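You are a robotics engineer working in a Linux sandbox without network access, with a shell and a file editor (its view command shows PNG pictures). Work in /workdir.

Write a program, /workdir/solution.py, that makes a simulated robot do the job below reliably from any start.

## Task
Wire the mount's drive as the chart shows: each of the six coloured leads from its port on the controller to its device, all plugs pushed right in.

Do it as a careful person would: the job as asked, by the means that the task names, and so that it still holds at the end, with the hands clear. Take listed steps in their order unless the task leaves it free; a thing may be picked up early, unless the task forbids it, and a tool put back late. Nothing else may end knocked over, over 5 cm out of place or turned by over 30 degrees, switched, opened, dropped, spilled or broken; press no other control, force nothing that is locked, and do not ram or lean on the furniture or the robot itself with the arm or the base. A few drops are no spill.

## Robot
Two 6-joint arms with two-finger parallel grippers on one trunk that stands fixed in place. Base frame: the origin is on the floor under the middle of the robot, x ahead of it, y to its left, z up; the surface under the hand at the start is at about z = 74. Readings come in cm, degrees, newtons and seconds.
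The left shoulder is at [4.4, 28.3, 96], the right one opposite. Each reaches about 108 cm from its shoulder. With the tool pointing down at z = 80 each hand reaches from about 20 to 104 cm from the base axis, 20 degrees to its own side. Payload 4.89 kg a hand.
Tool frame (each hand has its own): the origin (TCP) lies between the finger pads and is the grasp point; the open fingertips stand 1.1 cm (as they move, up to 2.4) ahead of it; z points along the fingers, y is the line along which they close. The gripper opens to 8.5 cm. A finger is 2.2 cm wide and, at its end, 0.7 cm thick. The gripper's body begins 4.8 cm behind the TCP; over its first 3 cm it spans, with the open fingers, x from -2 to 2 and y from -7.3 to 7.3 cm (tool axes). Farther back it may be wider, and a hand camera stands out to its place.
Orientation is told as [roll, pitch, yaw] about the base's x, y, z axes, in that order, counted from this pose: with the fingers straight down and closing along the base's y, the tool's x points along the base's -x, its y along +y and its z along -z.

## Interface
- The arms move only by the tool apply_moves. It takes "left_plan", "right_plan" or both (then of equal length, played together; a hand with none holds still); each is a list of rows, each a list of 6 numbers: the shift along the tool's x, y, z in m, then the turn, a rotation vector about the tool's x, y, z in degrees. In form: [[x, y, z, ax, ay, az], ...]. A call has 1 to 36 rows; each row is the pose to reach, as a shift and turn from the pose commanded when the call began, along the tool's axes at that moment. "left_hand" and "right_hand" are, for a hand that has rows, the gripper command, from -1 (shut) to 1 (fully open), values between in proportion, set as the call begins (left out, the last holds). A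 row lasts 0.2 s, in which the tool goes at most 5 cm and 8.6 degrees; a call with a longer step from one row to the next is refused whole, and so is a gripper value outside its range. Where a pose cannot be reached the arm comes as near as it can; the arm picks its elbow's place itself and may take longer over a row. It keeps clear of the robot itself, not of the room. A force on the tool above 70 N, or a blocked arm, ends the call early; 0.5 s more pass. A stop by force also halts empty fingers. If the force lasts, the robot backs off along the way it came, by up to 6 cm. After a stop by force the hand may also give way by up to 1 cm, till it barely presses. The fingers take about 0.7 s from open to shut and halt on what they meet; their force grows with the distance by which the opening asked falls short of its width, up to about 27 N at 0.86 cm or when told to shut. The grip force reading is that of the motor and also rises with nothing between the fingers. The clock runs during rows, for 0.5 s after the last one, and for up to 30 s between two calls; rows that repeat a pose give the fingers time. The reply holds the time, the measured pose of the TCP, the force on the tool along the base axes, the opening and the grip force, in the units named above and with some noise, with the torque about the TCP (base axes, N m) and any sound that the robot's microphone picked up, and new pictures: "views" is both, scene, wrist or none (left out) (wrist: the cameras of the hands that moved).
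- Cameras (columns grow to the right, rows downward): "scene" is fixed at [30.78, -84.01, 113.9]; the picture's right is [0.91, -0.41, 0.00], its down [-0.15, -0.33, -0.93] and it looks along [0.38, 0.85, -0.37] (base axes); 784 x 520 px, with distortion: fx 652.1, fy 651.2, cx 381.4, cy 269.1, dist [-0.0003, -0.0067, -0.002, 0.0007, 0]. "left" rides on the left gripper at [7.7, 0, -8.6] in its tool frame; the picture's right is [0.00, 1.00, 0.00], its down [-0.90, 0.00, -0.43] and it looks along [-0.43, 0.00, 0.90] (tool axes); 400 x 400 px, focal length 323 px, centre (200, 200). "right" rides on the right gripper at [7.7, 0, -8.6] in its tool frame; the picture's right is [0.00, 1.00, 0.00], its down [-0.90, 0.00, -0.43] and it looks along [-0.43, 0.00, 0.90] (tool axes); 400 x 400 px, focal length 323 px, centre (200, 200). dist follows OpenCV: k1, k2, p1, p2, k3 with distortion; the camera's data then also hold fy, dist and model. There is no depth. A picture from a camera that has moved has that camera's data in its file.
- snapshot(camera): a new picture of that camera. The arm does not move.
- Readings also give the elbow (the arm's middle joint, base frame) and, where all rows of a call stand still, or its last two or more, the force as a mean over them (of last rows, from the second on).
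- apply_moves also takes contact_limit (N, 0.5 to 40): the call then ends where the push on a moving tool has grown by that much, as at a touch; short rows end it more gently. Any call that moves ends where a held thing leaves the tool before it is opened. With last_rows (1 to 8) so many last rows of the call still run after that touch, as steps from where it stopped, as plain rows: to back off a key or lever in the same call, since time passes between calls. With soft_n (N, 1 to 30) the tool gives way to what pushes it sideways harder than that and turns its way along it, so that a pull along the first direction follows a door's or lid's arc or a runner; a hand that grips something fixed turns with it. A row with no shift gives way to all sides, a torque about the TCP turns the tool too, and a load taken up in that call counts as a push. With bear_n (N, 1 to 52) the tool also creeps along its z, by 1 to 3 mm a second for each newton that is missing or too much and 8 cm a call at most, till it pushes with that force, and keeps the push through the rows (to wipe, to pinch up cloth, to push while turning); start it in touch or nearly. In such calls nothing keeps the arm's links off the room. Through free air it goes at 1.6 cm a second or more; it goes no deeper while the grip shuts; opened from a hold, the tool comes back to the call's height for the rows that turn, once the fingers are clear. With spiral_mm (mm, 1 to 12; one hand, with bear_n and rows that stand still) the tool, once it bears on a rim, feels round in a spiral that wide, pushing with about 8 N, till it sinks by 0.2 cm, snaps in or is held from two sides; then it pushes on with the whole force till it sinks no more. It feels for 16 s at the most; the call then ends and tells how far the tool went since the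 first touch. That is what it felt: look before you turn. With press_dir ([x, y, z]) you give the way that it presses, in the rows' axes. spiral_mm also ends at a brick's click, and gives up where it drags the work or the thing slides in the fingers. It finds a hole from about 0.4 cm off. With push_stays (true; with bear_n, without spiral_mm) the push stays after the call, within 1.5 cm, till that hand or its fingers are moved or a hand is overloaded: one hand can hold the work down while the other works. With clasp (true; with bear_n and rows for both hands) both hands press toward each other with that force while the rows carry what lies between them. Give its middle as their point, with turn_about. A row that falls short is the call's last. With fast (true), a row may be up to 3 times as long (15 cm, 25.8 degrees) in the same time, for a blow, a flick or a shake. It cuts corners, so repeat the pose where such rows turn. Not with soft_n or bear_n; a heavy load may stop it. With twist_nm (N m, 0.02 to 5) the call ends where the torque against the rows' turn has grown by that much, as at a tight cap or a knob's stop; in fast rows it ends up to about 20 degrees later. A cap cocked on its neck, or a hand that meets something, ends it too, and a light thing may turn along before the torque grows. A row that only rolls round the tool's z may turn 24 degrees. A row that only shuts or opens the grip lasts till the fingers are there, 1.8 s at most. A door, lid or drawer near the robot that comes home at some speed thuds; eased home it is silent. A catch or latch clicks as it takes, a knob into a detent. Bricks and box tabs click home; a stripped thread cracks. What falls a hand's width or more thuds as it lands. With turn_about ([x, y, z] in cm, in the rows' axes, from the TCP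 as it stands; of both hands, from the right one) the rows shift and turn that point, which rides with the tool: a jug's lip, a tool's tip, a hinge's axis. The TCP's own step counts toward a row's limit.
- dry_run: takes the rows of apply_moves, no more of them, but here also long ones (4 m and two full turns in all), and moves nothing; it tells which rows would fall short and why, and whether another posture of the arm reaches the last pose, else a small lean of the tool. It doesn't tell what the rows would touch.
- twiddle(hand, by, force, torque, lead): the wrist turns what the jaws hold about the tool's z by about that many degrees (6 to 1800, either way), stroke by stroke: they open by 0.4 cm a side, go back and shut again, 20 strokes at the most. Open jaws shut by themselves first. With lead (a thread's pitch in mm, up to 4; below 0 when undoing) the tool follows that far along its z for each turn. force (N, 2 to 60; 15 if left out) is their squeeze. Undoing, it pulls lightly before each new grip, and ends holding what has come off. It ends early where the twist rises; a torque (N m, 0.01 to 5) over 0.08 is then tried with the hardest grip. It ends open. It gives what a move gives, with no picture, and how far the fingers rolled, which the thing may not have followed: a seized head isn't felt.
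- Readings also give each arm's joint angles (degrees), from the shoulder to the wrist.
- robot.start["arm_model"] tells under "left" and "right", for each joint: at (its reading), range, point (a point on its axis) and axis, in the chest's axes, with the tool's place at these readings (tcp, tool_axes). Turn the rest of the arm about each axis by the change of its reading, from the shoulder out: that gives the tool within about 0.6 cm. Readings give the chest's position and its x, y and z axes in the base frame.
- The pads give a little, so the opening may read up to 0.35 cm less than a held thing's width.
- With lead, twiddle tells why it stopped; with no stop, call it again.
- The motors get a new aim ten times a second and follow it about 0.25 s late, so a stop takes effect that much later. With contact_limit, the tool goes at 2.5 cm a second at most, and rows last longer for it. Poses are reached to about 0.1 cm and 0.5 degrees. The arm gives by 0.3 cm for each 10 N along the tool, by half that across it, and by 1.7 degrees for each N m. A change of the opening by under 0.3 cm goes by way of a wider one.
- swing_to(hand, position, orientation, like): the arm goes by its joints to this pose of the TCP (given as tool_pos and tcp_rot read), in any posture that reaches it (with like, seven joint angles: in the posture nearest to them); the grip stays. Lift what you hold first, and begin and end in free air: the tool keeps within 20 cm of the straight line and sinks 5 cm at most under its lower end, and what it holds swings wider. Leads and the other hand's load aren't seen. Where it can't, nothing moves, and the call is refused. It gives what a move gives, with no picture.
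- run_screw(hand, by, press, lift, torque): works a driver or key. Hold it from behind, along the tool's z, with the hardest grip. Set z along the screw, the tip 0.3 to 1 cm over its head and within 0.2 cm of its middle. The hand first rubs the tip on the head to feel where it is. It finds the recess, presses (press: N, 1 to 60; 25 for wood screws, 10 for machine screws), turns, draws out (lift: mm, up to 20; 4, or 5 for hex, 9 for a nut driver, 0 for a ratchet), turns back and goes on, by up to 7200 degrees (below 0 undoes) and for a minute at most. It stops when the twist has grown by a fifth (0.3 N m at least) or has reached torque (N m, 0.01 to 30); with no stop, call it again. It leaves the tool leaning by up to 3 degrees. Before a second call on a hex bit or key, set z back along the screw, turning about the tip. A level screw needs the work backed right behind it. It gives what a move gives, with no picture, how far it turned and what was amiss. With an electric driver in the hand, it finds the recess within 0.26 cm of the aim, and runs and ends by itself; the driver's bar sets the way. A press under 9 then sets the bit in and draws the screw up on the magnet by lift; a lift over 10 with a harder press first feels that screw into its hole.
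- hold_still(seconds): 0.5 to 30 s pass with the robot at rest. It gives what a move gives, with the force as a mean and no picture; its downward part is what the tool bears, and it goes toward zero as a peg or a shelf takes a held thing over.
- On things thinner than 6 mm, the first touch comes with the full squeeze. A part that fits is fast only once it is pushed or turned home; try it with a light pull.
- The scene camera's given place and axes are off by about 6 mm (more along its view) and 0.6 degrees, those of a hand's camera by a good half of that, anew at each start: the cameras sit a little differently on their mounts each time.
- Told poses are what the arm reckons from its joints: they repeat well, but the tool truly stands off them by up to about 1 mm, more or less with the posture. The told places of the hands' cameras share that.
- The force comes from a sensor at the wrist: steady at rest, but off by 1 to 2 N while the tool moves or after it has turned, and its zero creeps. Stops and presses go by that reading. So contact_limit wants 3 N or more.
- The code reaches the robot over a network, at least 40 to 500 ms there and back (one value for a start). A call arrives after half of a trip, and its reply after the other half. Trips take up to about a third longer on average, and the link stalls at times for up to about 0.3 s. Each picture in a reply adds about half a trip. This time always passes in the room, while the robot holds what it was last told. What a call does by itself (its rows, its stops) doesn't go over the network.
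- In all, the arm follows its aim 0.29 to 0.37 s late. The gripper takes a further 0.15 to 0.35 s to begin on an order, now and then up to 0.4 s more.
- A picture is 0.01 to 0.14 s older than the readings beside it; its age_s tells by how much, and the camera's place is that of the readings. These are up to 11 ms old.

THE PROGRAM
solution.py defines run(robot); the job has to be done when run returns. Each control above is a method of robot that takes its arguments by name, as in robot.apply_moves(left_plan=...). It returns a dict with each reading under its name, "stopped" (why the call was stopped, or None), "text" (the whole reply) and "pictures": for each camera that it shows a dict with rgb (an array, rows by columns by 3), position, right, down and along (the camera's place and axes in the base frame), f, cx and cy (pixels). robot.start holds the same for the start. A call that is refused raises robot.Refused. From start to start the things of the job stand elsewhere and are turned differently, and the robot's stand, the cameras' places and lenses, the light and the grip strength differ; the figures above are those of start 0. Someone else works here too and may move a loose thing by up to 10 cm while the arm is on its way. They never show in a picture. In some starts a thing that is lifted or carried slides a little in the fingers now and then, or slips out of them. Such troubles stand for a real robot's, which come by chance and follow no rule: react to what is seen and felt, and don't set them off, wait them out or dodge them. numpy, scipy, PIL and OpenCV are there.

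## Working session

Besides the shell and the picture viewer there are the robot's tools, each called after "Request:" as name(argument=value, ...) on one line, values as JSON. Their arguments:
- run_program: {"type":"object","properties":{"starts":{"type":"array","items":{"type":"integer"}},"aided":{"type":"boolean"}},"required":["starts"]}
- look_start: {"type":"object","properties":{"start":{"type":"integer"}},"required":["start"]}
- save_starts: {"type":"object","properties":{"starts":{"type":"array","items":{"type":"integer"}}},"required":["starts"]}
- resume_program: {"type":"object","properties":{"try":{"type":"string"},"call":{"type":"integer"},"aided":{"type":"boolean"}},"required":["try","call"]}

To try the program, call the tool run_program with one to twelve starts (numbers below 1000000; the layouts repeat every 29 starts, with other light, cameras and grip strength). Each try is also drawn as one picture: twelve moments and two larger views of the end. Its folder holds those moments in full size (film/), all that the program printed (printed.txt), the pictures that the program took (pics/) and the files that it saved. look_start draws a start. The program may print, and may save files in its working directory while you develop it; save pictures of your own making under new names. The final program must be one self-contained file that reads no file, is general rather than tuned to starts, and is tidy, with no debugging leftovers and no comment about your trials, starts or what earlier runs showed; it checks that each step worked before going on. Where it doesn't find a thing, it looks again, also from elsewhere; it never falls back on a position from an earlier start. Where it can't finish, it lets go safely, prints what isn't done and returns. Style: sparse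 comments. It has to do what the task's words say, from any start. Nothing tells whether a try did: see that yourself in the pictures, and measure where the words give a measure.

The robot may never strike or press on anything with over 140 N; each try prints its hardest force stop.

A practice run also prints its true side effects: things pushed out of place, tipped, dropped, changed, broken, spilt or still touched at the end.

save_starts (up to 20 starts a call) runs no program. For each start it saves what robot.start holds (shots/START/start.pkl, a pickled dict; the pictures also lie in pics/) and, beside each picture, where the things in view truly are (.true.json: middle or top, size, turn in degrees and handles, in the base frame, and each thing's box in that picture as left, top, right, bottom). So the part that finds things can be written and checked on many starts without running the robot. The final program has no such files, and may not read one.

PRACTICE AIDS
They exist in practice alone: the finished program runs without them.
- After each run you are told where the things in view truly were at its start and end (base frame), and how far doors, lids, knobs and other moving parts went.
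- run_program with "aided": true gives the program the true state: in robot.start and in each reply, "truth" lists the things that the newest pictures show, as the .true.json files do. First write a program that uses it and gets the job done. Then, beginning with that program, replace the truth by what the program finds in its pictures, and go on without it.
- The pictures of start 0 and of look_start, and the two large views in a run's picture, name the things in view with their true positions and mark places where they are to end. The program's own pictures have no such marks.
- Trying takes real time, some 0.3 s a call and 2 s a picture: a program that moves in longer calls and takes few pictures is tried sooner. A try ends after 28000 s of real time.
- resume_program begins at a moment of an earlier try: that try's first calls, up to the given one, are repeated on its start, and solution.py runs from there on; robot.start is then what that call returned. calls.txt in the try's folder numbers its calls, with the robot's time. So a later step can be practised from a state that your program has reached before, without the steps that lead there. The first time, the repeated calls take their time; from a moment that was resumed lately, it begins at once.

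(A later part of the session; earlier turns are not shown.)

View /workdir/v/a.png

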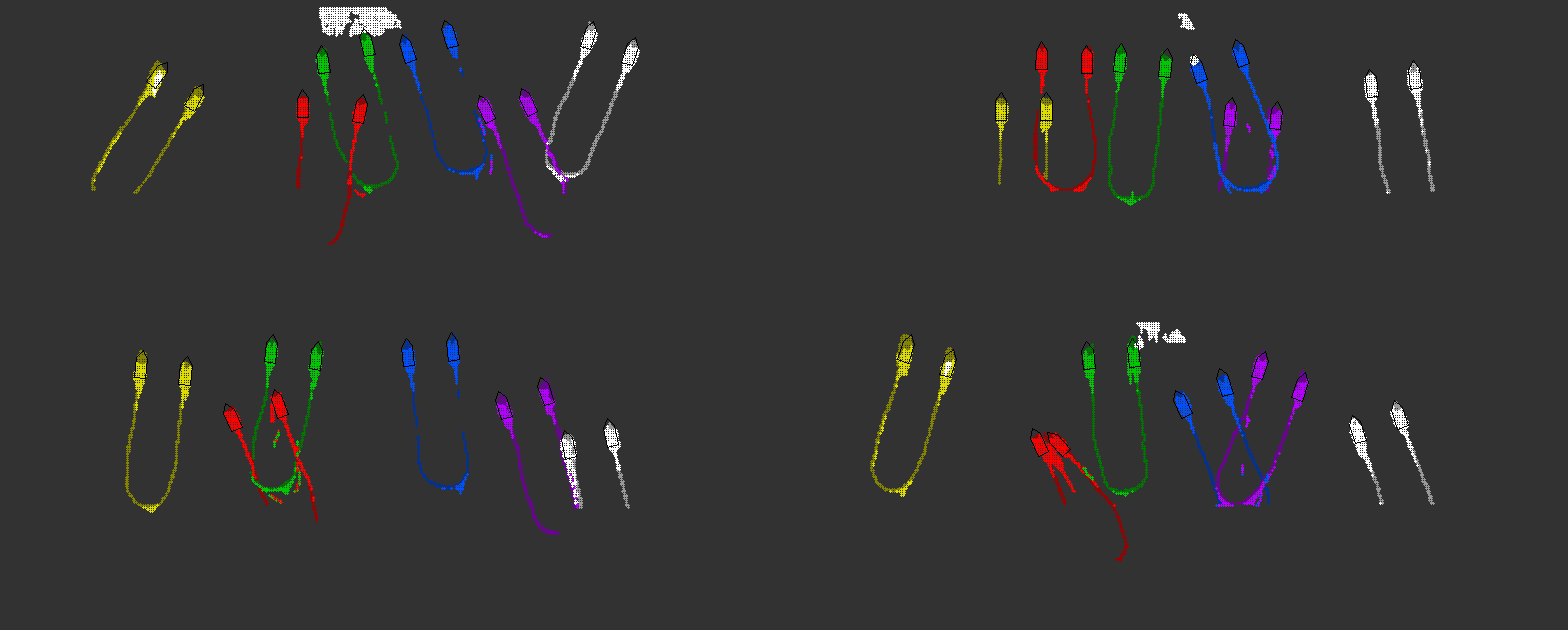

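```bash
cd /workdir && cat build.sh && for f in src/a_head.py src/b_view.py; do echo "=== $f"; cat $f; done
```

```text
cd /workdir; cat src/[a-z]_*.py > solution.py; python3 -c "import solution"
=== src/a_head.py
"""Wires the mount drive: six leads, each from its port on the controller to its device.

Lengths are in cm, angles in degrees. The rail's frame has its origin on the table under the
middle of the controller's front, x into the sockets and y to the left. A plug's frame has its
origin in the middle of its body, x toward its tip and y across its width.
"""
import itertools
from collections import Counter, namedtuple
from functools import cached_property

import cv2
import numpy as np
from scipy import ndimage
from scipy.optimize import least_squares
from scipy.spatial import cKDTree
from scipy.spatial.transform import Rotation

HANDS = ("left", "right")
SIDE = {"left": 1, "right": -1}
TABLE = 74.0

# The chart. port, device: the sockets' y on the rail; tip: length of the plug's metal;
# rim: the socket rim's radius, or its half width and half height.
Lead = namedtuple("Lead", "port device tip rim names")
LEADS = {
    "red": Lead(8.5, 32.5, 1.0, (0.36,), ("POWER", "BATTERY")),
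    "yellow": Lead(5.1, 24.0, 1.3, (0.69, 0.49), ("ALT", "ALT MOTOR")),
    "blue": Lead(1.7, 16.5, 1.3, (0.69, 0.49), ("AZ", "AZ MOTOR")),
    "green": Lead(-1.7, -16.5, 1.4, (0.27,), ("FOCUS", "FOCUS MOTOR")),
    "white": Lead(-5.1, -24.0, 0.9, (0.72, 0.32), ("PAD", "PAD")),
    "purple": Lead(-8.5, -32.5, 1.4, (0.27,), ("CAM", "CAM")),
}
COLOURS = list(LEADS)
SOCKET_Z = 3.4
BOARD_Z = 1.4
BOXES = ((32.5, 7.4), (24, 4.9), (16.5, 4.9), (0, 21.2), (-16.5, 4.5), (-24, 5.4), (-32.5, 6.0))
BODY = np.array([1.4, 0.8, 0.7])

# log(R/G) and log(B/G) of each lead, counted from those of the table's wood.
TINTS = np.array([(0.9, 0.18), (0.0, -1.3), (-0.7, 0.97), (-0.98, -0.27), (-0.18, 0.18), (0.33, 1.15)])

DOWN = np.diag([-1.0, 1.0, -1.0])
UP = np.array([0.0, 0.0, 1.0])


class Trouble(Exception):
    """A step did not work."""


# ---------------------------------------------------------------- geometry

def euler(roll=0.0, pitch=0.0, yaw=0.0):
    return Rotation.from_euler("xyz", [roll, pitch, yaw], degrees=True).as_matrix()


def turn(vector):
    return cv2.Rodrigues(np.radians(np.asarray(vector, float)))[0]


def turn_vector(matrix):
    return Rotation.from_matrix(matrix).as_rotvec(degrees=True)


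def norm(v):
    return np.linalg.norm(v, axis=-1)


def unit(v):
    return v / np.maximum(norm(v), 1e-9)[..., None]


def heading(v):
    return np.degrees(np.arctan2(v[1], v[0]))


def corners(xs, ys, zs):
    return np.array(list(itertools.product(xs, ys, zs)), float)


class Pose:
    def __init__(self, p, R=np.eye(3)):
        self.p, self.R = np.array(p, float), np.array(R, float)

    def __matmul__(self, other):
        return Pose(self.out(other.p), self.R @ other.R)

    def inverse(self):
        return Pose(-self.p @ self.R, self.R.T)

    def out(self, points):
        return np.asarray(points, float) @ self.R.T + self.p

    def into(self, points):
        return (np.asarray(points, float) - self.p) @ self.R

    def shifted(self, by):
        return Pose(self.p + by, self.R)


CAMERA_LEAN = 25.47
NOMINAL_MOUNT = Pose([7.7, 0, -8.6], euler(0, -CAMERA_LEAN, 0) @ euler(0, 0, 90))


def fingertip(opening):
    """How far the fingertips stand ahead of the TCP; they swing on a 5.75 cm link."""
    return np.sqrt(5.75 ** 2 - (opening / 2 - 0.55) ** 2) - 3.3


def aim(target, distance, tilt, yaw=0.0, roll=0.0):
    """The tool pose whose camera looks at target, tilt away from straight down."""
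    R = euler(0, CAMERA_LEAN - tilt, yaw) @ DOWN @ NOMINAL_MOUNT.R @ euler(0, 0, roll)
    return Pose(target - distance * R[:, 2], R) @ NOMINAL_MOUNT.inverse()


=== src/b_view.py
# ---------------------------------------------------------------- pictures

class View:
    """One picture of a hand camera."""

    def __init__(self, reading, hand, mount):
        picture = reading["pictures"][hand]
        axes = Rotation.from_matrix(np.array([picture[k] for k in ("right", "down", "along")]).T)
        self.tool = Pose(reading[hand + "_tool_pos"], axes.as_matrix() @ NOMINAL_MOUNT.R.T)
        self.hand, self.mount = hand, mount
        self.camera = self.tool @ mount
        self.opening = reading[hand + "_opening"]
        self.rgb = np.ascontiguousarray(picture["rgb"], np.uint8)
        self.shape = self.rgb.shape[:2]
        self.f = picture["f"]
        self.middle = np.array([picture["cx"], picture["cy"]]) - 0.5

    def project(self, points, camera=None):
        q = (camera or self.camera).into(points)
        return q[..., :2] / np.maximum(q[..., 2:], 0.5) * self.f + self.middle

    def rays(self, pixels):
        q = (pixels - self.middle) / self.f
        return np.concatenate([q, np.ones_like(q[..., :1])], -1)

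    def sample(self, image, points, outside=0.0):
        q = self.project(points).astype(np.float32)
        return cv2.remap(image, q, None, cv2.INTER_LINEAR, borderValue=(outside,) * 4)

    @cached_property
    def directions(self):
        rows, columns = np.indices(self.shape)
        return self.rays(np.stack([columns, rows], -1)) @ self.camera.R.T

    def before(self, rail):
        """The free pixels that show what lies before the rail, up to just over the sockets."""
        eye, rays = rail.into(self.camera.p), self.directions @ rail.R
        return self.clear & (rays[..., 0] * (eye[2] - SOCKET_Z - 0.9) < rays[..., 2] * eye[0])

    @cached_property
    def clear(self):
        """The pixels that the gripper leaves free."""
        mask = np.ones(self.shape, np.uint8)
        y, z = self.opening / 2, fingertip(self.opening)
        parts = (corners((-1.1, 1.1), (y, y + 0.8), (z - 3.8, z)),
                 corners((-0.8, 0.8), (y + 0.1, y + 1.5), (z - 3.8, z - 0.3)),
                 np.vstack([corners((-2, 2), (y + 0.1, y + 3.3), (z - 3.8,)),
                            corners((-2, 2), (0.7, 7.0), (-8,))]))
        for part, side in itertools.product(parts, (1, -1)):
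            outline = cv2.convexHull((self.project(part * [1, side, 1], self.mount) * 8).astype(np.int32))
            cv2.fillConvexPoly(mask, outline, 0, shift=3)
        mask[int(0.94 * len(mask)):] = 0
        return mask > 0

    @cached_property
    def logs(self):
        """Log colours, counted from those of the wood."""
        logs = np.log(cv2.GaussianBlur(self.rgb.astype(np.float32), (0, 0), 0.8) + 8)
        r, b = logs[..., 0] - logs[..., 1], logs[..., 2] - logs[..., 1]
        wood = self.clear & (abs(r - 0.2) < 0.17) & (abs(b + 0.38) < 0.2) & (logs[..., 1] > 3.9)
        if wood.sum() < 500:
            wood = self.clear
        return logs - np.float32([np.median(r[wood]), 0, np.median(b[wood])]) - np.median(logs[wood, 1])

    @cached_property
    def colours(self):
        """For each lead, how much of each pixel is of its colour (0 to 1)."""
        tint = self.logs[..., ::2] - self.logs[..., 1:2]
        share = tint @ TINTS.T / norm(TINTS) ** 2
        aside = abs(tint @ (unit(TINTS)[:, ::-1] * [1, -1]).T)
        slack = 0.3 * share * norm(TINTS) + 0.08
        masks = np.clip(share, 0, 1) * np.clip((slack - aside) / 0.08, 0, 1)
        white = COLOURS.index("white")
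        masks[..., white] = 0
        tinted = cv2.dilate(masks.max(-1).astype(np.float32), np.ones((3, 3)))
        # White differs little from wood and from the grey boxes in tint, so it must also be
        # narrow and brighter than what lies round it.
        size = int(np.clip(2.8 * self.f / (self.camera.p[2] - TABLE - 1), 25, 75))
        bright = cv2.morphologyEx(self.logs[..., 1:].mean(-1), cv2.MORPH_TOPHAT, np.ones((size, size)))
        masks[..., white] = (np.clip(-tint[..., 0] / 0.24 + tint[..., 1] / 1.2, 0, 1)
                             * np.clip((0.65 - tinted) / 0.2, 0, 1)
                             * np.clip(bright / 0.35, 0, 1) * np.clip((self.logs[..., 2] + 0.2) / 0.3, 0, 1))
        masks = np.clip((masks - 0.25) / 0.5, 0, 1)
        return np.ascontiguousarray(masks.transpose(2, 0, 1), np.float32)


# ---------------------------------------------------------------- camera mounts

def peak(values, k):
    """Where a parabola through the samples round index k has its top."""
    a, b, c = values[k - 1:k + 2]
    return k + np.clip((a - c) / (2 * (a - 2 * b + c) - 1e-9), -1, 1)


def pad_edges(views):
    """Points on the pads' outline (tool frame), where they show, the edges' normals there, and
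    the camera's place that follows from them."""
    view = views[0]
    y, z = view.opening / 2 + 0.01, fingertip(view.opening)
    edges = [([-1.07, y, z - d], [0, 0, 1], [-1, 0, 0]) for d in np.linspace(0.6, 3.2, 14)]
    edges += [([d, y, z], [1, 0, 0], [0, 0, 1]) for d in np.linspace(-0.6, 0.6, 8)]
    edges += [([0.945, y + d, z - 0.14], [0, 1, 0], [1, 0, 1]) for d in np.linspace(0.15, 0.5, 6)]
    points, along, outward = np.concatenate([edges, np.array(edges) * [1, -1, 1]]).transpose(1, 0, 2)
    image = np.mean([v.rgb[..., 0] for v in views], 0)

    def shown(p, where=points):
        return view.project(where, Pose(p, NOMINAL_MOUNT.R))

    place = NOMINAL_MOUNT.p
    for reach in (26, 8, 3):
        pixels = shown(place)
        normals = unit((shown(place, points + 0.01 * along) - pixels)[:, ::-1] * [1, -1])
        normals *= np.sign((normals * (shown(place, points + 0.01 * outward) - pixels)).sum(1))[:, None]
        steps = np.arange(-reach - 3, reach + 3.1, 0.25)
        lines = pixels[:, None] + steps[:, None] * normals[:, None]
        profiles = ndimage.map_coordinates(image, [lines[..., 1], lines[..., 0]], order=1, mode="nearest")
        slopes = ndimage.gaussian_filter1d(profiles, 4, order=1)
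        offsets = np.array([steps[0] + 0.25 * peak(s, 12 + s[12:-12].argmax()) for s in slopes])
        found = pixels + normals * offsets[:, None]
        place = least_squares(lambda p: ((shown(p) - found) * normals).sum(1), place,
                              loss="soft_l1", f_scale=0.3).x
    return points, found, normals, place


def feature_matches(views):
    """Matched features over all pairs of views: the views' indices and the rays in each."""
    features = []
    for view in views:
        grey = (255 * (cv2.cvtColor(view.rgb, cv2.COLOR_RGB2GRAY) / 255) ** 0.6).astype(np.uint8)
        free = cv2.erode(view.clear.astype(np.uint8), np.ones((31, 31)))
        keys, looks = cv2.SIFT_create(600, 3, 0.02, 10, 1.6, True).detectAndCompute(grey, free)
        if len(keys) < 10:
            raise Trouble("too little to see for calibrating a camera")
        small = np.array([k.size < 14 for k in keys])
        features.append((view.rays(np.array([k.pt for k in keys])[small]), unit(np.sqrt(looks[small]))))
    matches = []
    for i, j in itertools.combinations(range(len(views)), 2):
        likeness = features[i][1] @ features[j][1].T
        a, b = np.arange(len(likeness)), likeness.argmax(1)
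        good = (likeness.argmax(0)[b] == a) & (likeness[a, b] > 0.94)
        matches.append((np.full(good.sum(), i), np.full(good.sum(), j),
                        features[i][0][a[good]], features[j][0][b[good]]))
    return [np.concatenate(part) for part in zip(*matches)]


def fit_mount(views):
    """The camera's true pose on the hand: the pads give its place, the room its turn."""
    points, found, normals, place = pad_edges(views)
    first, second, rays_a, rays_b = feature_matches(views)

    def mount(x):
        return Pose(x[:3], NOMINAL_MOUNT.R @ turn(x[3:]))

    def pad_errors(x):
        return ((views[0].project(points, mount(x)) - found) * normals).sum(1)

    def match_errors(x):
        cameras = [v.tool @ mount(x) for v in views]
        p, R = np.array([c.p for c in cameras]), np.array([c.R for c in cameras])
        a, b = np.einsum("nij,nj->ni", R[first], rays_a), np.einsum("nij,nj->ni", R[second], rays_b)
        na, nb = np.cross(p[second] - p[first], a), np.cross(p[second] - p[first], b)
        return views[0].f * (na * b).sum(1) / (np.hypot(norm(na), norm(nb)) + 1e-9)

    x = np.r_[place, 0, 0, 0]
    for gate, scale in ((8, 2), (3, 0.7), (1.5, 0.4)):
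        keep = abs(match_errors(x)) < gate
        x = least_squares(lambda x: np.r_[match_errors(x)[keep], np.tile(pad_errors(x), 6)], x,
                          loss="cauchy", f_scale=scale).x
    debug("mount", views[0].hand, x, keep.sum(), np.median(abs(match_errors(x)[keep])), np.median(abs(pad_errors(x))))
    if keep.sum() < 150 or np.median(abs(pad_errors(x))) > 1:
        raise Trouble(f"the {views[0].hand} camera could not be calibrated")
    return mount(x)


# ---------------------------------------------------------------- the rail and its sockets

def grid(xs, ys, zs):
    return np.stack(np.meshgrid(xs, ys, zs, indexing="ij"), -1).squeeze()


def find_rail(views):
    """The rail's rough pose, from the row of dark boxes on the light board, and the match's quality."""
    step = 0.25
    xs, ys = np.arange(55, 110, step), np.arange(-70, 60, step)
    us, vs = np.arange(-1.5 + step / 2, 1.5, step), np.arange(-38, 38.1, step)
    boxes = np.any([abs(vs - y) < width / 2 for y, width in BOXES], 0)
    pattern = np.where(us[:, None] < 0, 0.5, np.where(boxes, -1.0, 1.0)).astype(np.float32)
    images = [np.where(v.clear, np.clip(v.logs[..., 0], -1.2, -0.1), -9).astype(np.float32) for v in views]
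    best = (-1.0, None)
    for yaw in np.arange(-16, 16.1, 1.0):
        frame = Pose([0, 0, TABLE], euler(yaw=yaw))
        points = frame.out(grid(xs, ys, BOARD_Z))
        plan = np.max([v.sample(image, points, -9) for v, image in zip(views, images)], 0)
        plan[plan < -1.3] = -0.4
        plan[::2, ::2] += 0.1
        match = cv2.matchTemplate(plan, pattern, cv2.TM_CCOEFF_NORMED)
        i, j = np.unravel_index(match.argmax(), match.shape)
        if match[i, j] > best[0]:
            best = (match[i, j], frame @ Pose([xs[i] - us[0], ys[j] - vs[0], 0]))
    return best[1], best[0]


def find_rim(view, rail, y, rim, reach):
    """The pixel at the middle of a socket's bright rim, if that shows near where rail puts it."""
    step = 0.03

    def patch(margin):
        ny, nz = int((rim[0] + margin) / step), int((rim[-1] + margin) / step)
        return grid(0, np.arange(-ny, ny + 1) * step, np.arange(-nz, nz + 1) * step)

    def ridges(image):
        return cv2.GaussianBlur(image, (0, 0), 1.2) - cv2.GaussianBlur(image, (0, 0), 4)

    points = rail.out(patch(0.35 + reach) + [0, y, SOCKET_Z])
    if view.sample(view.clear.astype(np.float32), points).min() < 1:
        return None
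    q = patch(0.35)[..., 1:]
    off_rim = norm(q) - rim[0] if len(rim) == 1 else (abs(q) - rim).max(-1)
    pattern = ridges(np.exp(-0.5 * (off_rim / 0.06) ** 2).astype(np.float32))
    image = ridges(view.sample(np.log(view.rgb.mean(-1, dtype=np.float32) + 20), points))
    match = cv2.matchTemplate(image, pattern, cv2.TM_CCOEFF_NORMED)
    i, j = np.unravel_index(match[1:-1, 1:-1].argmax(), np.array(match.shape) - 2)
    if match[i + 1, j + 1] < max(0.55, match.max()):
        return None
    dy, dz = (np.array([peak(match[:, j + 1], i + 1), peak(match[i + 1], j + 1)])
              - (np.array(match.shape) - 1) / 2) * step
    return view.project(rail.out([0, y + dy, SOCKET_Z + dz]))


def fit_rail(views, rough):
    """The rail's pose that puts the sockets where their rims show."""
    rail = rough
    for reach in (0.8, 0.2):
        seen = [(v, y, find_rim(v, rail, y, lead.rim, reach))
                for v in views for lead in LEADS.values() for y in (lead.port, lead.device)]
        seen = [s for s in seen if s[2] is not None]
        if len(seen) < 10 or len({y for _, y, _ in seen}) < 5:
            raise Trouble("too few sockets show")

        def pose(x):
            return Pose(rough.p + x[:3], rough.R @ euler(x[3], 0, x[4]))

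        def errors(x):
            at = pose(x)
            return np.concatenate([v.project(at.out([0, y, SOCKET_Z])) - pixel for v, y, pixel in seen])

        fit = least_squares(errors, np.zeros(5), loss="soft_l1", f_scale=0.3)
        rail = pose(fit.x)
    debug("rail", views[0].hand, rail.p, turn_vector(rail.R), fit.x[:3], len(seen), np.median(abs(fit.fun)), abs(fit.fun).max())
    debug(" by socket", {y: np.mean([e for e, s in zip(fit.fun.reshape(-1, 2), seen) if s[1] == y], 0).round(1).tolist() for y in sorted({s[1] for s in seen})})
    if np.median(abs(fit.fun)) > 0.8:
        raise Trouble("the sockets do not fit the rail")
    return rail
```

```bash
cd /workdir && for f in src/c_leads.py src/d_arms.py src/e_job.py src/z_dev.py dev/tool.py dev/lg.py dev/mont.py; do echo "=== $f"; cat $f; done
```

```text
=== src/c_leads.py
# ---------------------------------------------------------------- leads and plugs

Plug = namedtuple("Plug", "colour pose")


class Scene:
    """The leads within a box on the rail's frame, carved from several views.

    points: for each colour, points on the middle of its cable and plugs. plugs: their rough poses.
    """

    def __init__(self, views, rail, low, high, step):
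        self.views, self.rail = views, rail
        xs, ys = np.arange(low[0], min(high[0], -0.2), step), np.arange(low[1], high[1], step)
        zs = np.arange(-0.6, 6.5, 0.2)
        cells = grid(xs, ys, 0)
        self.points, self.plugs = {}, []
        for colour, solid in zip(COLOURS, self.carve(xs, ys, zs)):
            filled = solid.max(-1) > 0.45
            labels, _ = ndimage.label(filled, np.ones((3, 3)))
            filled &= np.bincount(labels.ravel())[labels] * step ** 2 > 0.25
            weights = solid[filled] ** 3
            self.points[colour] = rail.out(cells[filled] + np.outer(weights @ zs / weights.sum(1), UP))
            bulk = ndimage.gaussian_filter(solid, (0.5 / step, 0.5 / step, 2.5), mode="constant", truncate=2.5)
            top = bulk.max(-1)
            found = []
            for _ in range(5):
                i, j = np.unravel_index(top.argmax(), top.shape)
                if top[i, j] < 0.33:
                    break
                pose, score = self.match_plug(colour, rail.out([xs[i], ys[j], max(zs[bulk[i, j].argmax()], BODY[2])]))
                found.append((score, pose, top[i, j]))
                top[(abs(pose.into(rail.out(cells))[..., :2] + [0.3, 0]) < [2.8, 1.3]).all(-1)] = 0
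            found.sort(key=lambda f: -f[0])
            self.found = getattr(self, "found", []) + [(colour,) + f for f in found]  # DEV
            self.plugs += [Plug(colour, pose) for score, pose, _ in found[:2] if score > 0.35]

    def carve(self, xs, ys, zs):
        shape = (len(zs), len(xs), len(ys))
        sums, hull = np.zeros((2, *shape, 4), np.uint16), np.full(shape, 255, np.uint8)
        for view in self.views:
            valid = view.before(self.rail)
            anything = np.where(valid, view.colours.sum(0).clip(0, 1), 1)
            layers = (255 * np.dstack([*(view.colours * valid), valid, anything])).astype(np.uint8)
            first, second = layers[..., :4].copy(), layers[..., 4:].copy()
            lens = np.array([[view.f, 0, view.middle[0]], [0, view.f, view.middle[1]], [0, 0, 1]])
            frame = view.camera.inverse() @ self.rail
            for k, z in enumerate(zs):
                plane = lens @ np.c_[frame.R[:, 1::-1] * (xs[1] - xs[0]), frame.out([xs[0], ys[0], z])]
                warp = dict(M=plane, dsize=shape[:0:-1], flags=cv2.INTER_LINEAR | cv2.WARP_INVERSE_MAP)
                sums[0, k] += cv2.warpPerspective(first, **warp)
                rest = cv2.warpPerspective(second, borderValue=(0, 0, 0, 255), **warp)
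                sums[1, k] += rest
                np.minimum(hull[k], rest[..., 3], out=hull[k])
        seen = sums[1, ..., 2].astype(np.float32)
        weight = np.where(seen > 500, np.minimum(hull / np.float32(160), 1) / np.maximum(seen, 1), 0)
        for n in range(len(COLOURS)):
            yield (sums[n // 4, ..., n % 4] * weight).transpose(1, 2, 0)

    def match_plug(self, colour, near):
        """The level pose near a point that looks most like a plug with its cable, and how much."""
        body, tail = corners((-1, 0, 1), (-0.5, 0, 0.5), (0,)), corners((-2, -2.5, -3, -3.5), (0,), (0,))
        beside = np.vstack([corners((-1, 0, 1), (-1.3, 1.3), (0,)), corners((-2.8,), (-0.8, 0.8), (0,)),
                            corners((2.4,), (-0.5, 0.5), (0.3,)), corners((3, 3.5), (0,), (0,))])
        turns = np.array([euler(yaw=yaw) for yaw in range(0, 360, 6)])
        places = near + corners(*[np.arange(-0.6, 0.7, 0.2)] * 2, (0,))
        probes = np.vstack([body, tail, beside]) @ turns.transpose(0, 2, 1)
        probes = (probes[:, None] + places[:, None]).reshape(len(turns) * len(places), -1, 3)
        seen = np.array([v.sample(v.before(self.rail).astype(np.float32), probes) for v in self.views]) > 0.9
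        own = np.array([v.sample(v.colours[COLOURS.index(colour)], probes) for v in self.views])
        mean, least = (own * seen).sum(0) / np.maximum(seen.sum(0), 1), np.where(seen, own, 1).min(0)
        n, m = len(body), len(body) + len(tail)
        scores = (mean[:, :n].mean(1) * (0.4 + 0.6 * mean[:, n:m].mean(1))
                  - 0.5 * (least[:, m:] * seen.any(0)[:, m:]).mean(1) - 0.3 * mean[:, m:].mean(1))
        a, b = divmod(scores.argmax(), len(places))
        return Pose(places[b], turns[a]), scores.max()


def plug_outline(view, pose, pixels):
    """Each pixel's distance outside the plug's outline (body, sleeve and the cable's start)."""
    rounding = 0.18
    scale = view.f / view.camera.into(pose.out([[0, 0, 0], [-1.5, 0, 0], [-2.15, 0, 0], [-3, 0, 0]]))[:, 2]
    inner = view.project(pose.out(corners((-1, 1), (-1, 1), (-1, 1)) * (BODY - rounding)))
    a = inner[cv2.convexHull(inner.astype(np.float32), returnPoints=False).ravel()]
    tail = view.project(pose.out([[-1.5, 0, 0], [-2.15, 0, 0], [-3, 0, 0]]))
    n = len(a)
    edges = np.vstack([np.roll(a, -1, 0) - a, np.diff(tail, axis=0)])
    starts = np.vstack([a, tail[:2]])
    du, dv = pixels[:, :1] - starts[:, 0], pixels[:, 1:] - starts[:, 1]
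    along = np.clip((du * edges[:, 0] + dv * edges[:, 1]) / ((edges ** 2).sum(1) + 1e-9), 0, 1)
    away = np.hypot(du - along * edges[:, 0], dv - along * edges[:, 1])
    inside = (dv * edges[:, 0] - du * edges[:, 1])[:, :n].min(1) > 0
    return np.min([np.where(inside, -1, 1) * away[:, :n].min(1) - rounding * scale[0],
                   away[:, n] - (0.37 - 0.07 * along[:, n]) * scale[1],
                   away[:, n + 1] - 0.2 * scale[3]], 0)


def fit_plug(views, colour, start, slack):
    """The pose whose outline fits the views best, and the misfit. slack: how far it is likely to
    lie from start, along and about the plug's axes; zero keeps that fixed."""
    slack = np.array(slack, float)
    free = slack > 0
    patches = []
    for view in views:
        own = view.colours[COLOURS.index(colour)]
        scale = view.f / view.camera.into(start.p)[2]
        u, v = view.project(start.p).astype(int)
        steps = np.arange(-int(4 * scale), int(4 * scale), 2)
        pixels = grid(u + steps, v + steps, 0).reshape(-1, 3)[:, :2]
        pixels = pixels[((pixels >= 0) & (pixels < view.shape[::-1])).all(1)]
        if len(pixels):
            pixels = pixels[plug_outline(view, start, pixels) < 0.7 * scale]
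            rows, columns = pixels[:, 1], pixels[:, 0]
            others = [m for c, m in zip(COLOURS, view.colours) if c != colour]
            hidden = cv2.dilate(np.max(others, 0), np.ones((5, 5))) > 0.7
            use = (view.clear & ~hidden)[rows, columns]
            patches.append((view, pixels[use], own[rows, columns][use]))
    count = sum(len(patch[1]) for patch in patches)
    if count < 100:
        return start, 1.0

    def pose(x):
        change = np.zeros(6)
        change[free] = x[1:] * slack[free]
        return start @ Pose(change[:3], turn(change[3:]))

    def errors(x):
        at = pose(x)
        return np.concatenate([0.5 - 0.5 * np.tanh((plug_outline(view, at, pixels) - 0.5 * x[0]) / 1.2) - own
                               for view, pixels, own in patches] + [0.3 * x])

    fit = least_squares(errors, np.zeros(free.sum() + 1), loss="soft_l1", f_scale=0.4, max_nfev=25, ftol=1e-4)
    fit_plug.bias = 0.5 * fit.x[0]  # DEV
    return pose(fit.x), float(np.mean(fit.fun[:count] ** 2))


=== src/d_arms.py
# ---------------------------------------------------------------- the arms

class Arms:
    def __init__(self, robot):
        self.robot = robot
        self.now = robot.start
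        self.mounts = {hand: NOMINAL_MOUNT for hand in HANDS}

    def pose(self, hand):
        return Pose(self.now[hand + "_tool_pos"], euler(*self.now[hand + "_tcp_rot"]) @ DOWN)

    def opening(self, hand):
        return self.now[hand + "_opening"]

    def force(self, hand):
        return np.array(self.now.get(hand + "_mean force", self.now[hand + "_contact_force"]))

    def play(self, plans, settle=0, opening=None, look=False, **options):
        """Plays rows for one hand or both; gives the views at the end if asked to look."""
        length = max(map(len, plans.values())) + settle
        for hand, rows in plans.items():
            options[hand + "_plan"] = rows + rows[-1:] * (length - len(rows))
            if opening is not None:
                options[hand + "_hand"] = float(np.clip(opening / 4.25 - 1, -1, 1))
        if look:
            options["views"] = "wrist"
        self.now = self.robot.apply_moves(**options)
        return [View(self.now, hand, self.mounts[hand]) for hand in plans if look]

    def rows(self, hand, path, step):
        start = last = self.pose(hand)
        rows = []
        for goal in path:
            shift, spin = goal.p - last.p, turn_vector(last.R.T @ goal.R)
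            count = int(max(norm(shift) / step, norm(spin) / 8)) + 1
            for share in np.arange(1, count + 1) / count:
                row = start.inverse() @ Pose(last.p + share * shift, last.R @ turn(share * spin))
                rows.append(np.r_[row.p / 100, turn_vector(row.R)].tolist())
            last = goal
        return rows

    def move(self, paths, step=4.5, settle=0, look=False, **options):
        """Takes each hand to a pose, or through a list of poses, in straight lines."""
        starts = {hand: self.pose(hand) for hand in paths}
        plans = {hand: self.rows(hand, path if isinstance(path, list) else [path], step)
                 for hand, path in paths.items()}
        if max(map(len, plans.values())) <= 32:
            return self.play(plans, max(settle, 2 * look), look=look, **options)
        self.play({hand: rows[:30] for hand, rows in plans.items()}, **options)
        if self.now["stopped"]:
            return self.play({hand: [[0.0] * 6] for hand in plans}, 2, look=True) if look else []
        rest = {hand: [starts[hand] @ Pose(100 * np.array(row[:3]), turn(row[3:]))
                       for row in rows[min(30, len(rows) - 1):]] for hand, rows in plans.items()}
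        return self.move(rest, step + 0.01, settle, look, **options)

    def nudge(self, hand, by=(0, 0, 0), step=0.2, settle=2, **options):
        """Shifts the hand's aim by a vector in the base frame."""
        shift = np.asarray(by, float) @ self.pose(hand).R
        count = int(norm(shift) / step) + 1
        rows = [np.r_[shift * k / count / 100, 0, 0, 0].tolist() for k in range(1, count + 1)]
        return self.play({hand: rows}, settle, **options)


=== src/e_job.py
# ---------------------------------------------------------------- the job

class Job:
    def __init__(self, robot):
        self.arms = Arms(robot)
        self.rail = None
        self.rails = {}

    def locate_rail(self):
        views = []
        for x, z, tilt in ((58, 103, 22), (50, 106, 15), (64, 103, 30)):
            for y in (10, -5, -20):
                views += self.arms.move({hand: Pose([x, y + 22 * SIDE[hand], z], euler(0, -tilt, 0) @ DOWN)
                                         for hand in HANDS}, opening=8.5, look=True)
            self.rail, quality = find_rail(views)
            debug("rough", self.rail.p, heading(self.rail.R[:, 0]), quality)
            if quality > 0.6:
                return
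        raise Trouble("the controller and the devices were not found")

    def calibrate(self, shift):
        looks = ((33, 50, 0, 0), (23, 50, 0, 0), (27, 58, 24, 0), (28, 50, 20, 30), (28, 50, -12, 25),
                 (27, 58, -24, 0), (28, 50, -20, -30), (28, 50, 12, -25), (26, 68, 0, 0), (27, 36, 0, 0))
        views = []
        for look in looks:
            views += self.arms.move({hand: self.rail @ aim(np.array([3, 20 * SIDE[hand] + shift, 6]), *look)
                                     for hand in HANDS}, settle=3, opening=8.5, look=True)
        for hand in HANDS:
            self.arms.mounts[hand] = fit_mount([v for v in views if v.hand == hand])

    def locate_sockets(self, shift):
        views = []
        for y, tilt in ((15, 58), (7, 45), (0, 62), (-7, 45), (-15, 58)):
            views += self.arms.move({hand: self.rail @ aim(np.array([0, 20 * SIDE[hand] + y + shift, 4]), 19, tilt)
                                     for hand in HANDS}, settle=3, look=True)
        # Each arm reckons its pose a little differently, so each keeps its own rail.
        self.rails = {hand: fit_rail([v for v in views if v.hand == hand], self.rail) for hand in HANDS}
        self.rail = Pose(np.mean([r.p for r in self.rails.values()], 0),
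                         euler(yaw=np.mean([heading(r.R[:, 0]) for r in self.rails.values()])))

    def survey(self):
        views = []
        for y, x in ((-19, -27), (-6.5, -35), (6.5, -27), (19, -35)):
            views += self.arms.move({hand: self.rail @ Pose([x + 8.7, 25.5 * SIDE[hand] + y, 22], euler(0, -8, 0) @ DOWN)
                                     for hand in HANDS}, opening=8.5, look=True)
        return views


def run(robot):
    job = Job(robot)
    job.locate_rail()
    job.calibrate(0)
    job.locate_sockets(0)
    job.survey()
    a = job.arms
    debug(robot.dry_run(left_plan=a.rows("left", [Pose([90, -25, 80], DOWN)], 4.5)[-1:]))
    debug(robot.dry_run(left_plan=a.rows("left", [Pose([70, 35, 80], DOWN)], 4.5)[-1:]))
=== src/z_dev.py


import pickle, sys, time, traceback
np.set_printoptions(precision=2, suppress=True, linewidth=250, legacy="1.25")
_LOG, _TEXT = [], []
def debug(*a):
    s = " ".join(f"{x:.3f}" if isinstance(x, (float, np.floating)) else str(x) for x in a)
    if _LOG: _TEXT.append(f"[{len(_LOG) - 1}] " + s)
    else: print(s)
class _Rec:
    def __init__(s, r):
        s.r, s.start, s.Refused = r, r.start, r.Refused
        _LOG.append(("start", r.start))
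    def __getattr__(s, name):
        def f(**k):
            tag = "/".join([q.name for q in traceback.extract_stack()[:-1] if q.name not in ("play", "move", "nudge")][-2:])
            r = getattr(s.r, name)(**k)
            q = dict(r); q["pictures"] = {c: dict(p, rgb=cv2.imencode(".png", p["rgb"])[1]) for c, p in r.get("pictures", {}).items()}
            q["args"] = k
            _LOG.append((tag, q))
            if r.get("stopped") or r.get("heard") or (name != "dry_run" and "out of reach" in r["text"]):
                debug("   !", tag, r.get("stopped"), r.get("heard"), [l[:200] for l in r["text"].split("\n") if "out of reach" in l])
            return r
        return f
_run = run
def run(robot):
    t0, c0 = time.time(), time.process_time()
    try:
        _run(_Rec(robot))
    except Exception:
        debug(traceback.format_exc()); print(traceback.format_exc()[-600:])
    finally:
        debug("real", time.time() - t0, "cpu", time.process_time() - c0)
        open("log.txt", "w").write("\n".join(_TEXT) + "\n")
        pickle.dump(_LOG, open("log.pkl", "wb"))
=== dev/tool.py
from lg import *
import solution as S, re, time
from solution import *
PAL=np.array([(0,0,255),(0,220,220),(255,80,0),(0,200,0),(255,255,255),(255,0,180)])
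def setup(run):
    L=load(run)
    cal=[r for t,r in L if t.endswith('calibrate')][-10:]
    old=S.debug;S.debug=lambda *a:None
    try:
        M,RL=pickle.load(open(f'/workdir/runs/{run}/cal.pkl','rb'))
    except Exception:
        M={h:fit_mount([View(r,h,NOMINAL_MOUNT) for r in cal]) for h in HANDS}
        txt=open(f'/workdir/runs/{run}/log.txt').read()
        rough=Pose(np.array(re.search(r'rail left \[(.*?)\]',txt).group(1).split(),float))
        RL={h:fit_rail([View(r,h,M[h]) for t,r in L if t.endswith('locate_sockets')],rough) for h in HANDS}
        pickle.dump((M,RL),open(f'/workdir/runs/{run}/cal.pkl','wb'))
    S.debug=old
    return L,M,RL
def vw(L,M,ks): return [View(L[k][1],h,M[h]) for k in ks for h in HANDS if h in L[k][1]['pictures']]
def maskim(v): return np.ascontiguousarray(np.where(v.clear[...,None],np.einsum('khw,kc->hwc',v.colours,PAL).clip(0,255),v.rgb[...,::-1]).astype(np.uint8))
def topview(sc,k=7):
    im=np.zeros((45*k,112*k,3),np.uint8)+50
    def px(p): q=sc.rail.into(p);return (int((56-q[1])*k),int((1-q[0])*k))
    al=[(p[2],c,p) for c in range(6) for p in sc.points[COLOURS[c]]]
    for z,c,p in sorted(al,key=lambda a:a[0]): cv2.circle(im,px(p),1,[int(x) for x in PAL[c]*(1 if z>74.5 else .6)],-1)
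    for p in sc.plugs:
        cv2.polylines(im,[np.array([px(q) for q in p.pose.out([[-1.4,.8,0],[1.4,.8,0],[2.6,0,0],[1.4,-.8,0],[-1.4,-.8,0]])])],True,(0,0,0) ,1)
    return im
def truth(r):
    out=[]
    for t in r.get('truth',[]):
        if 'plug' in t['name']:
            c=t['name'].split()[0];R=euler(yaw=t['yaw']+90)
            out.append((c,Pose(np.array(t['centre'])-R[:,0]*(LEADS[c].tip-1)/2,R),t))
    return out
=== dev/lg.py
import pickle,cv2,numpy as np,sys,glob
sys.path[:0]=['/workdir/dev','/workdir']
from mont import mont
np.set_printoptions(precision=3,suppress=True,linewidth=200)
def load(run):
    L=pickle.load(open(f'/workdir/runs/{run}/log.pkl','rb'))
    for t,r in L:
        for p in r.get('pictures',{}).values():
            if p['rgb'].ndim<3:p['rgb']=cv2.imdecode(p['rgb'],1)
    return L
def bgr(p): return np.ascontiguousarray(p['rgb'][:,:,::-1])
=== dev/mont.py
import sys,cv2,numpy as np
def mont(ims,cols,out,scale=1,labels=None):
    ims=[cv2.imread(i) if isinstance(i,str) else i for i in ims]
    ims=[cv2.resize(i,None,fx=scale,fy=scale,interpolation=cv2.INTER_CUBIC if scale>=1 else cv2.INTER_AREA) for i in ims]
    h=max(i.shape[0] for i in ims);w=max(i.shape[1] for i in ims)
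    rows=(len(ims)+cols-1)//cols
    M=np.zeros((rows*h,cols*w,3),np.uint8)
    for k,i in enumerate(ims):
        if i.ndim==2:i=cv2.cvtColor(i,cv2.COLOR_GRAY2BGR)
        r,c=divmod(k,cols);M[r*h:r*h+i.shape[0],c*w:c*w+i.shape[1]]=i
        if labels: cv2.putText(M,str(labels[k]),(c*w+3,r*h+14),0,0.5,(0,255,255),1)
    cv2.imwrite(out,M)
if __name__=='__main__':
    fs=sys.argv[4:]
    mont(fs,int(sys.argv[2]),sys.argv[1],float(sys.argv[3]),[f.replace('/pics','')[-22:] for f in fs])
```

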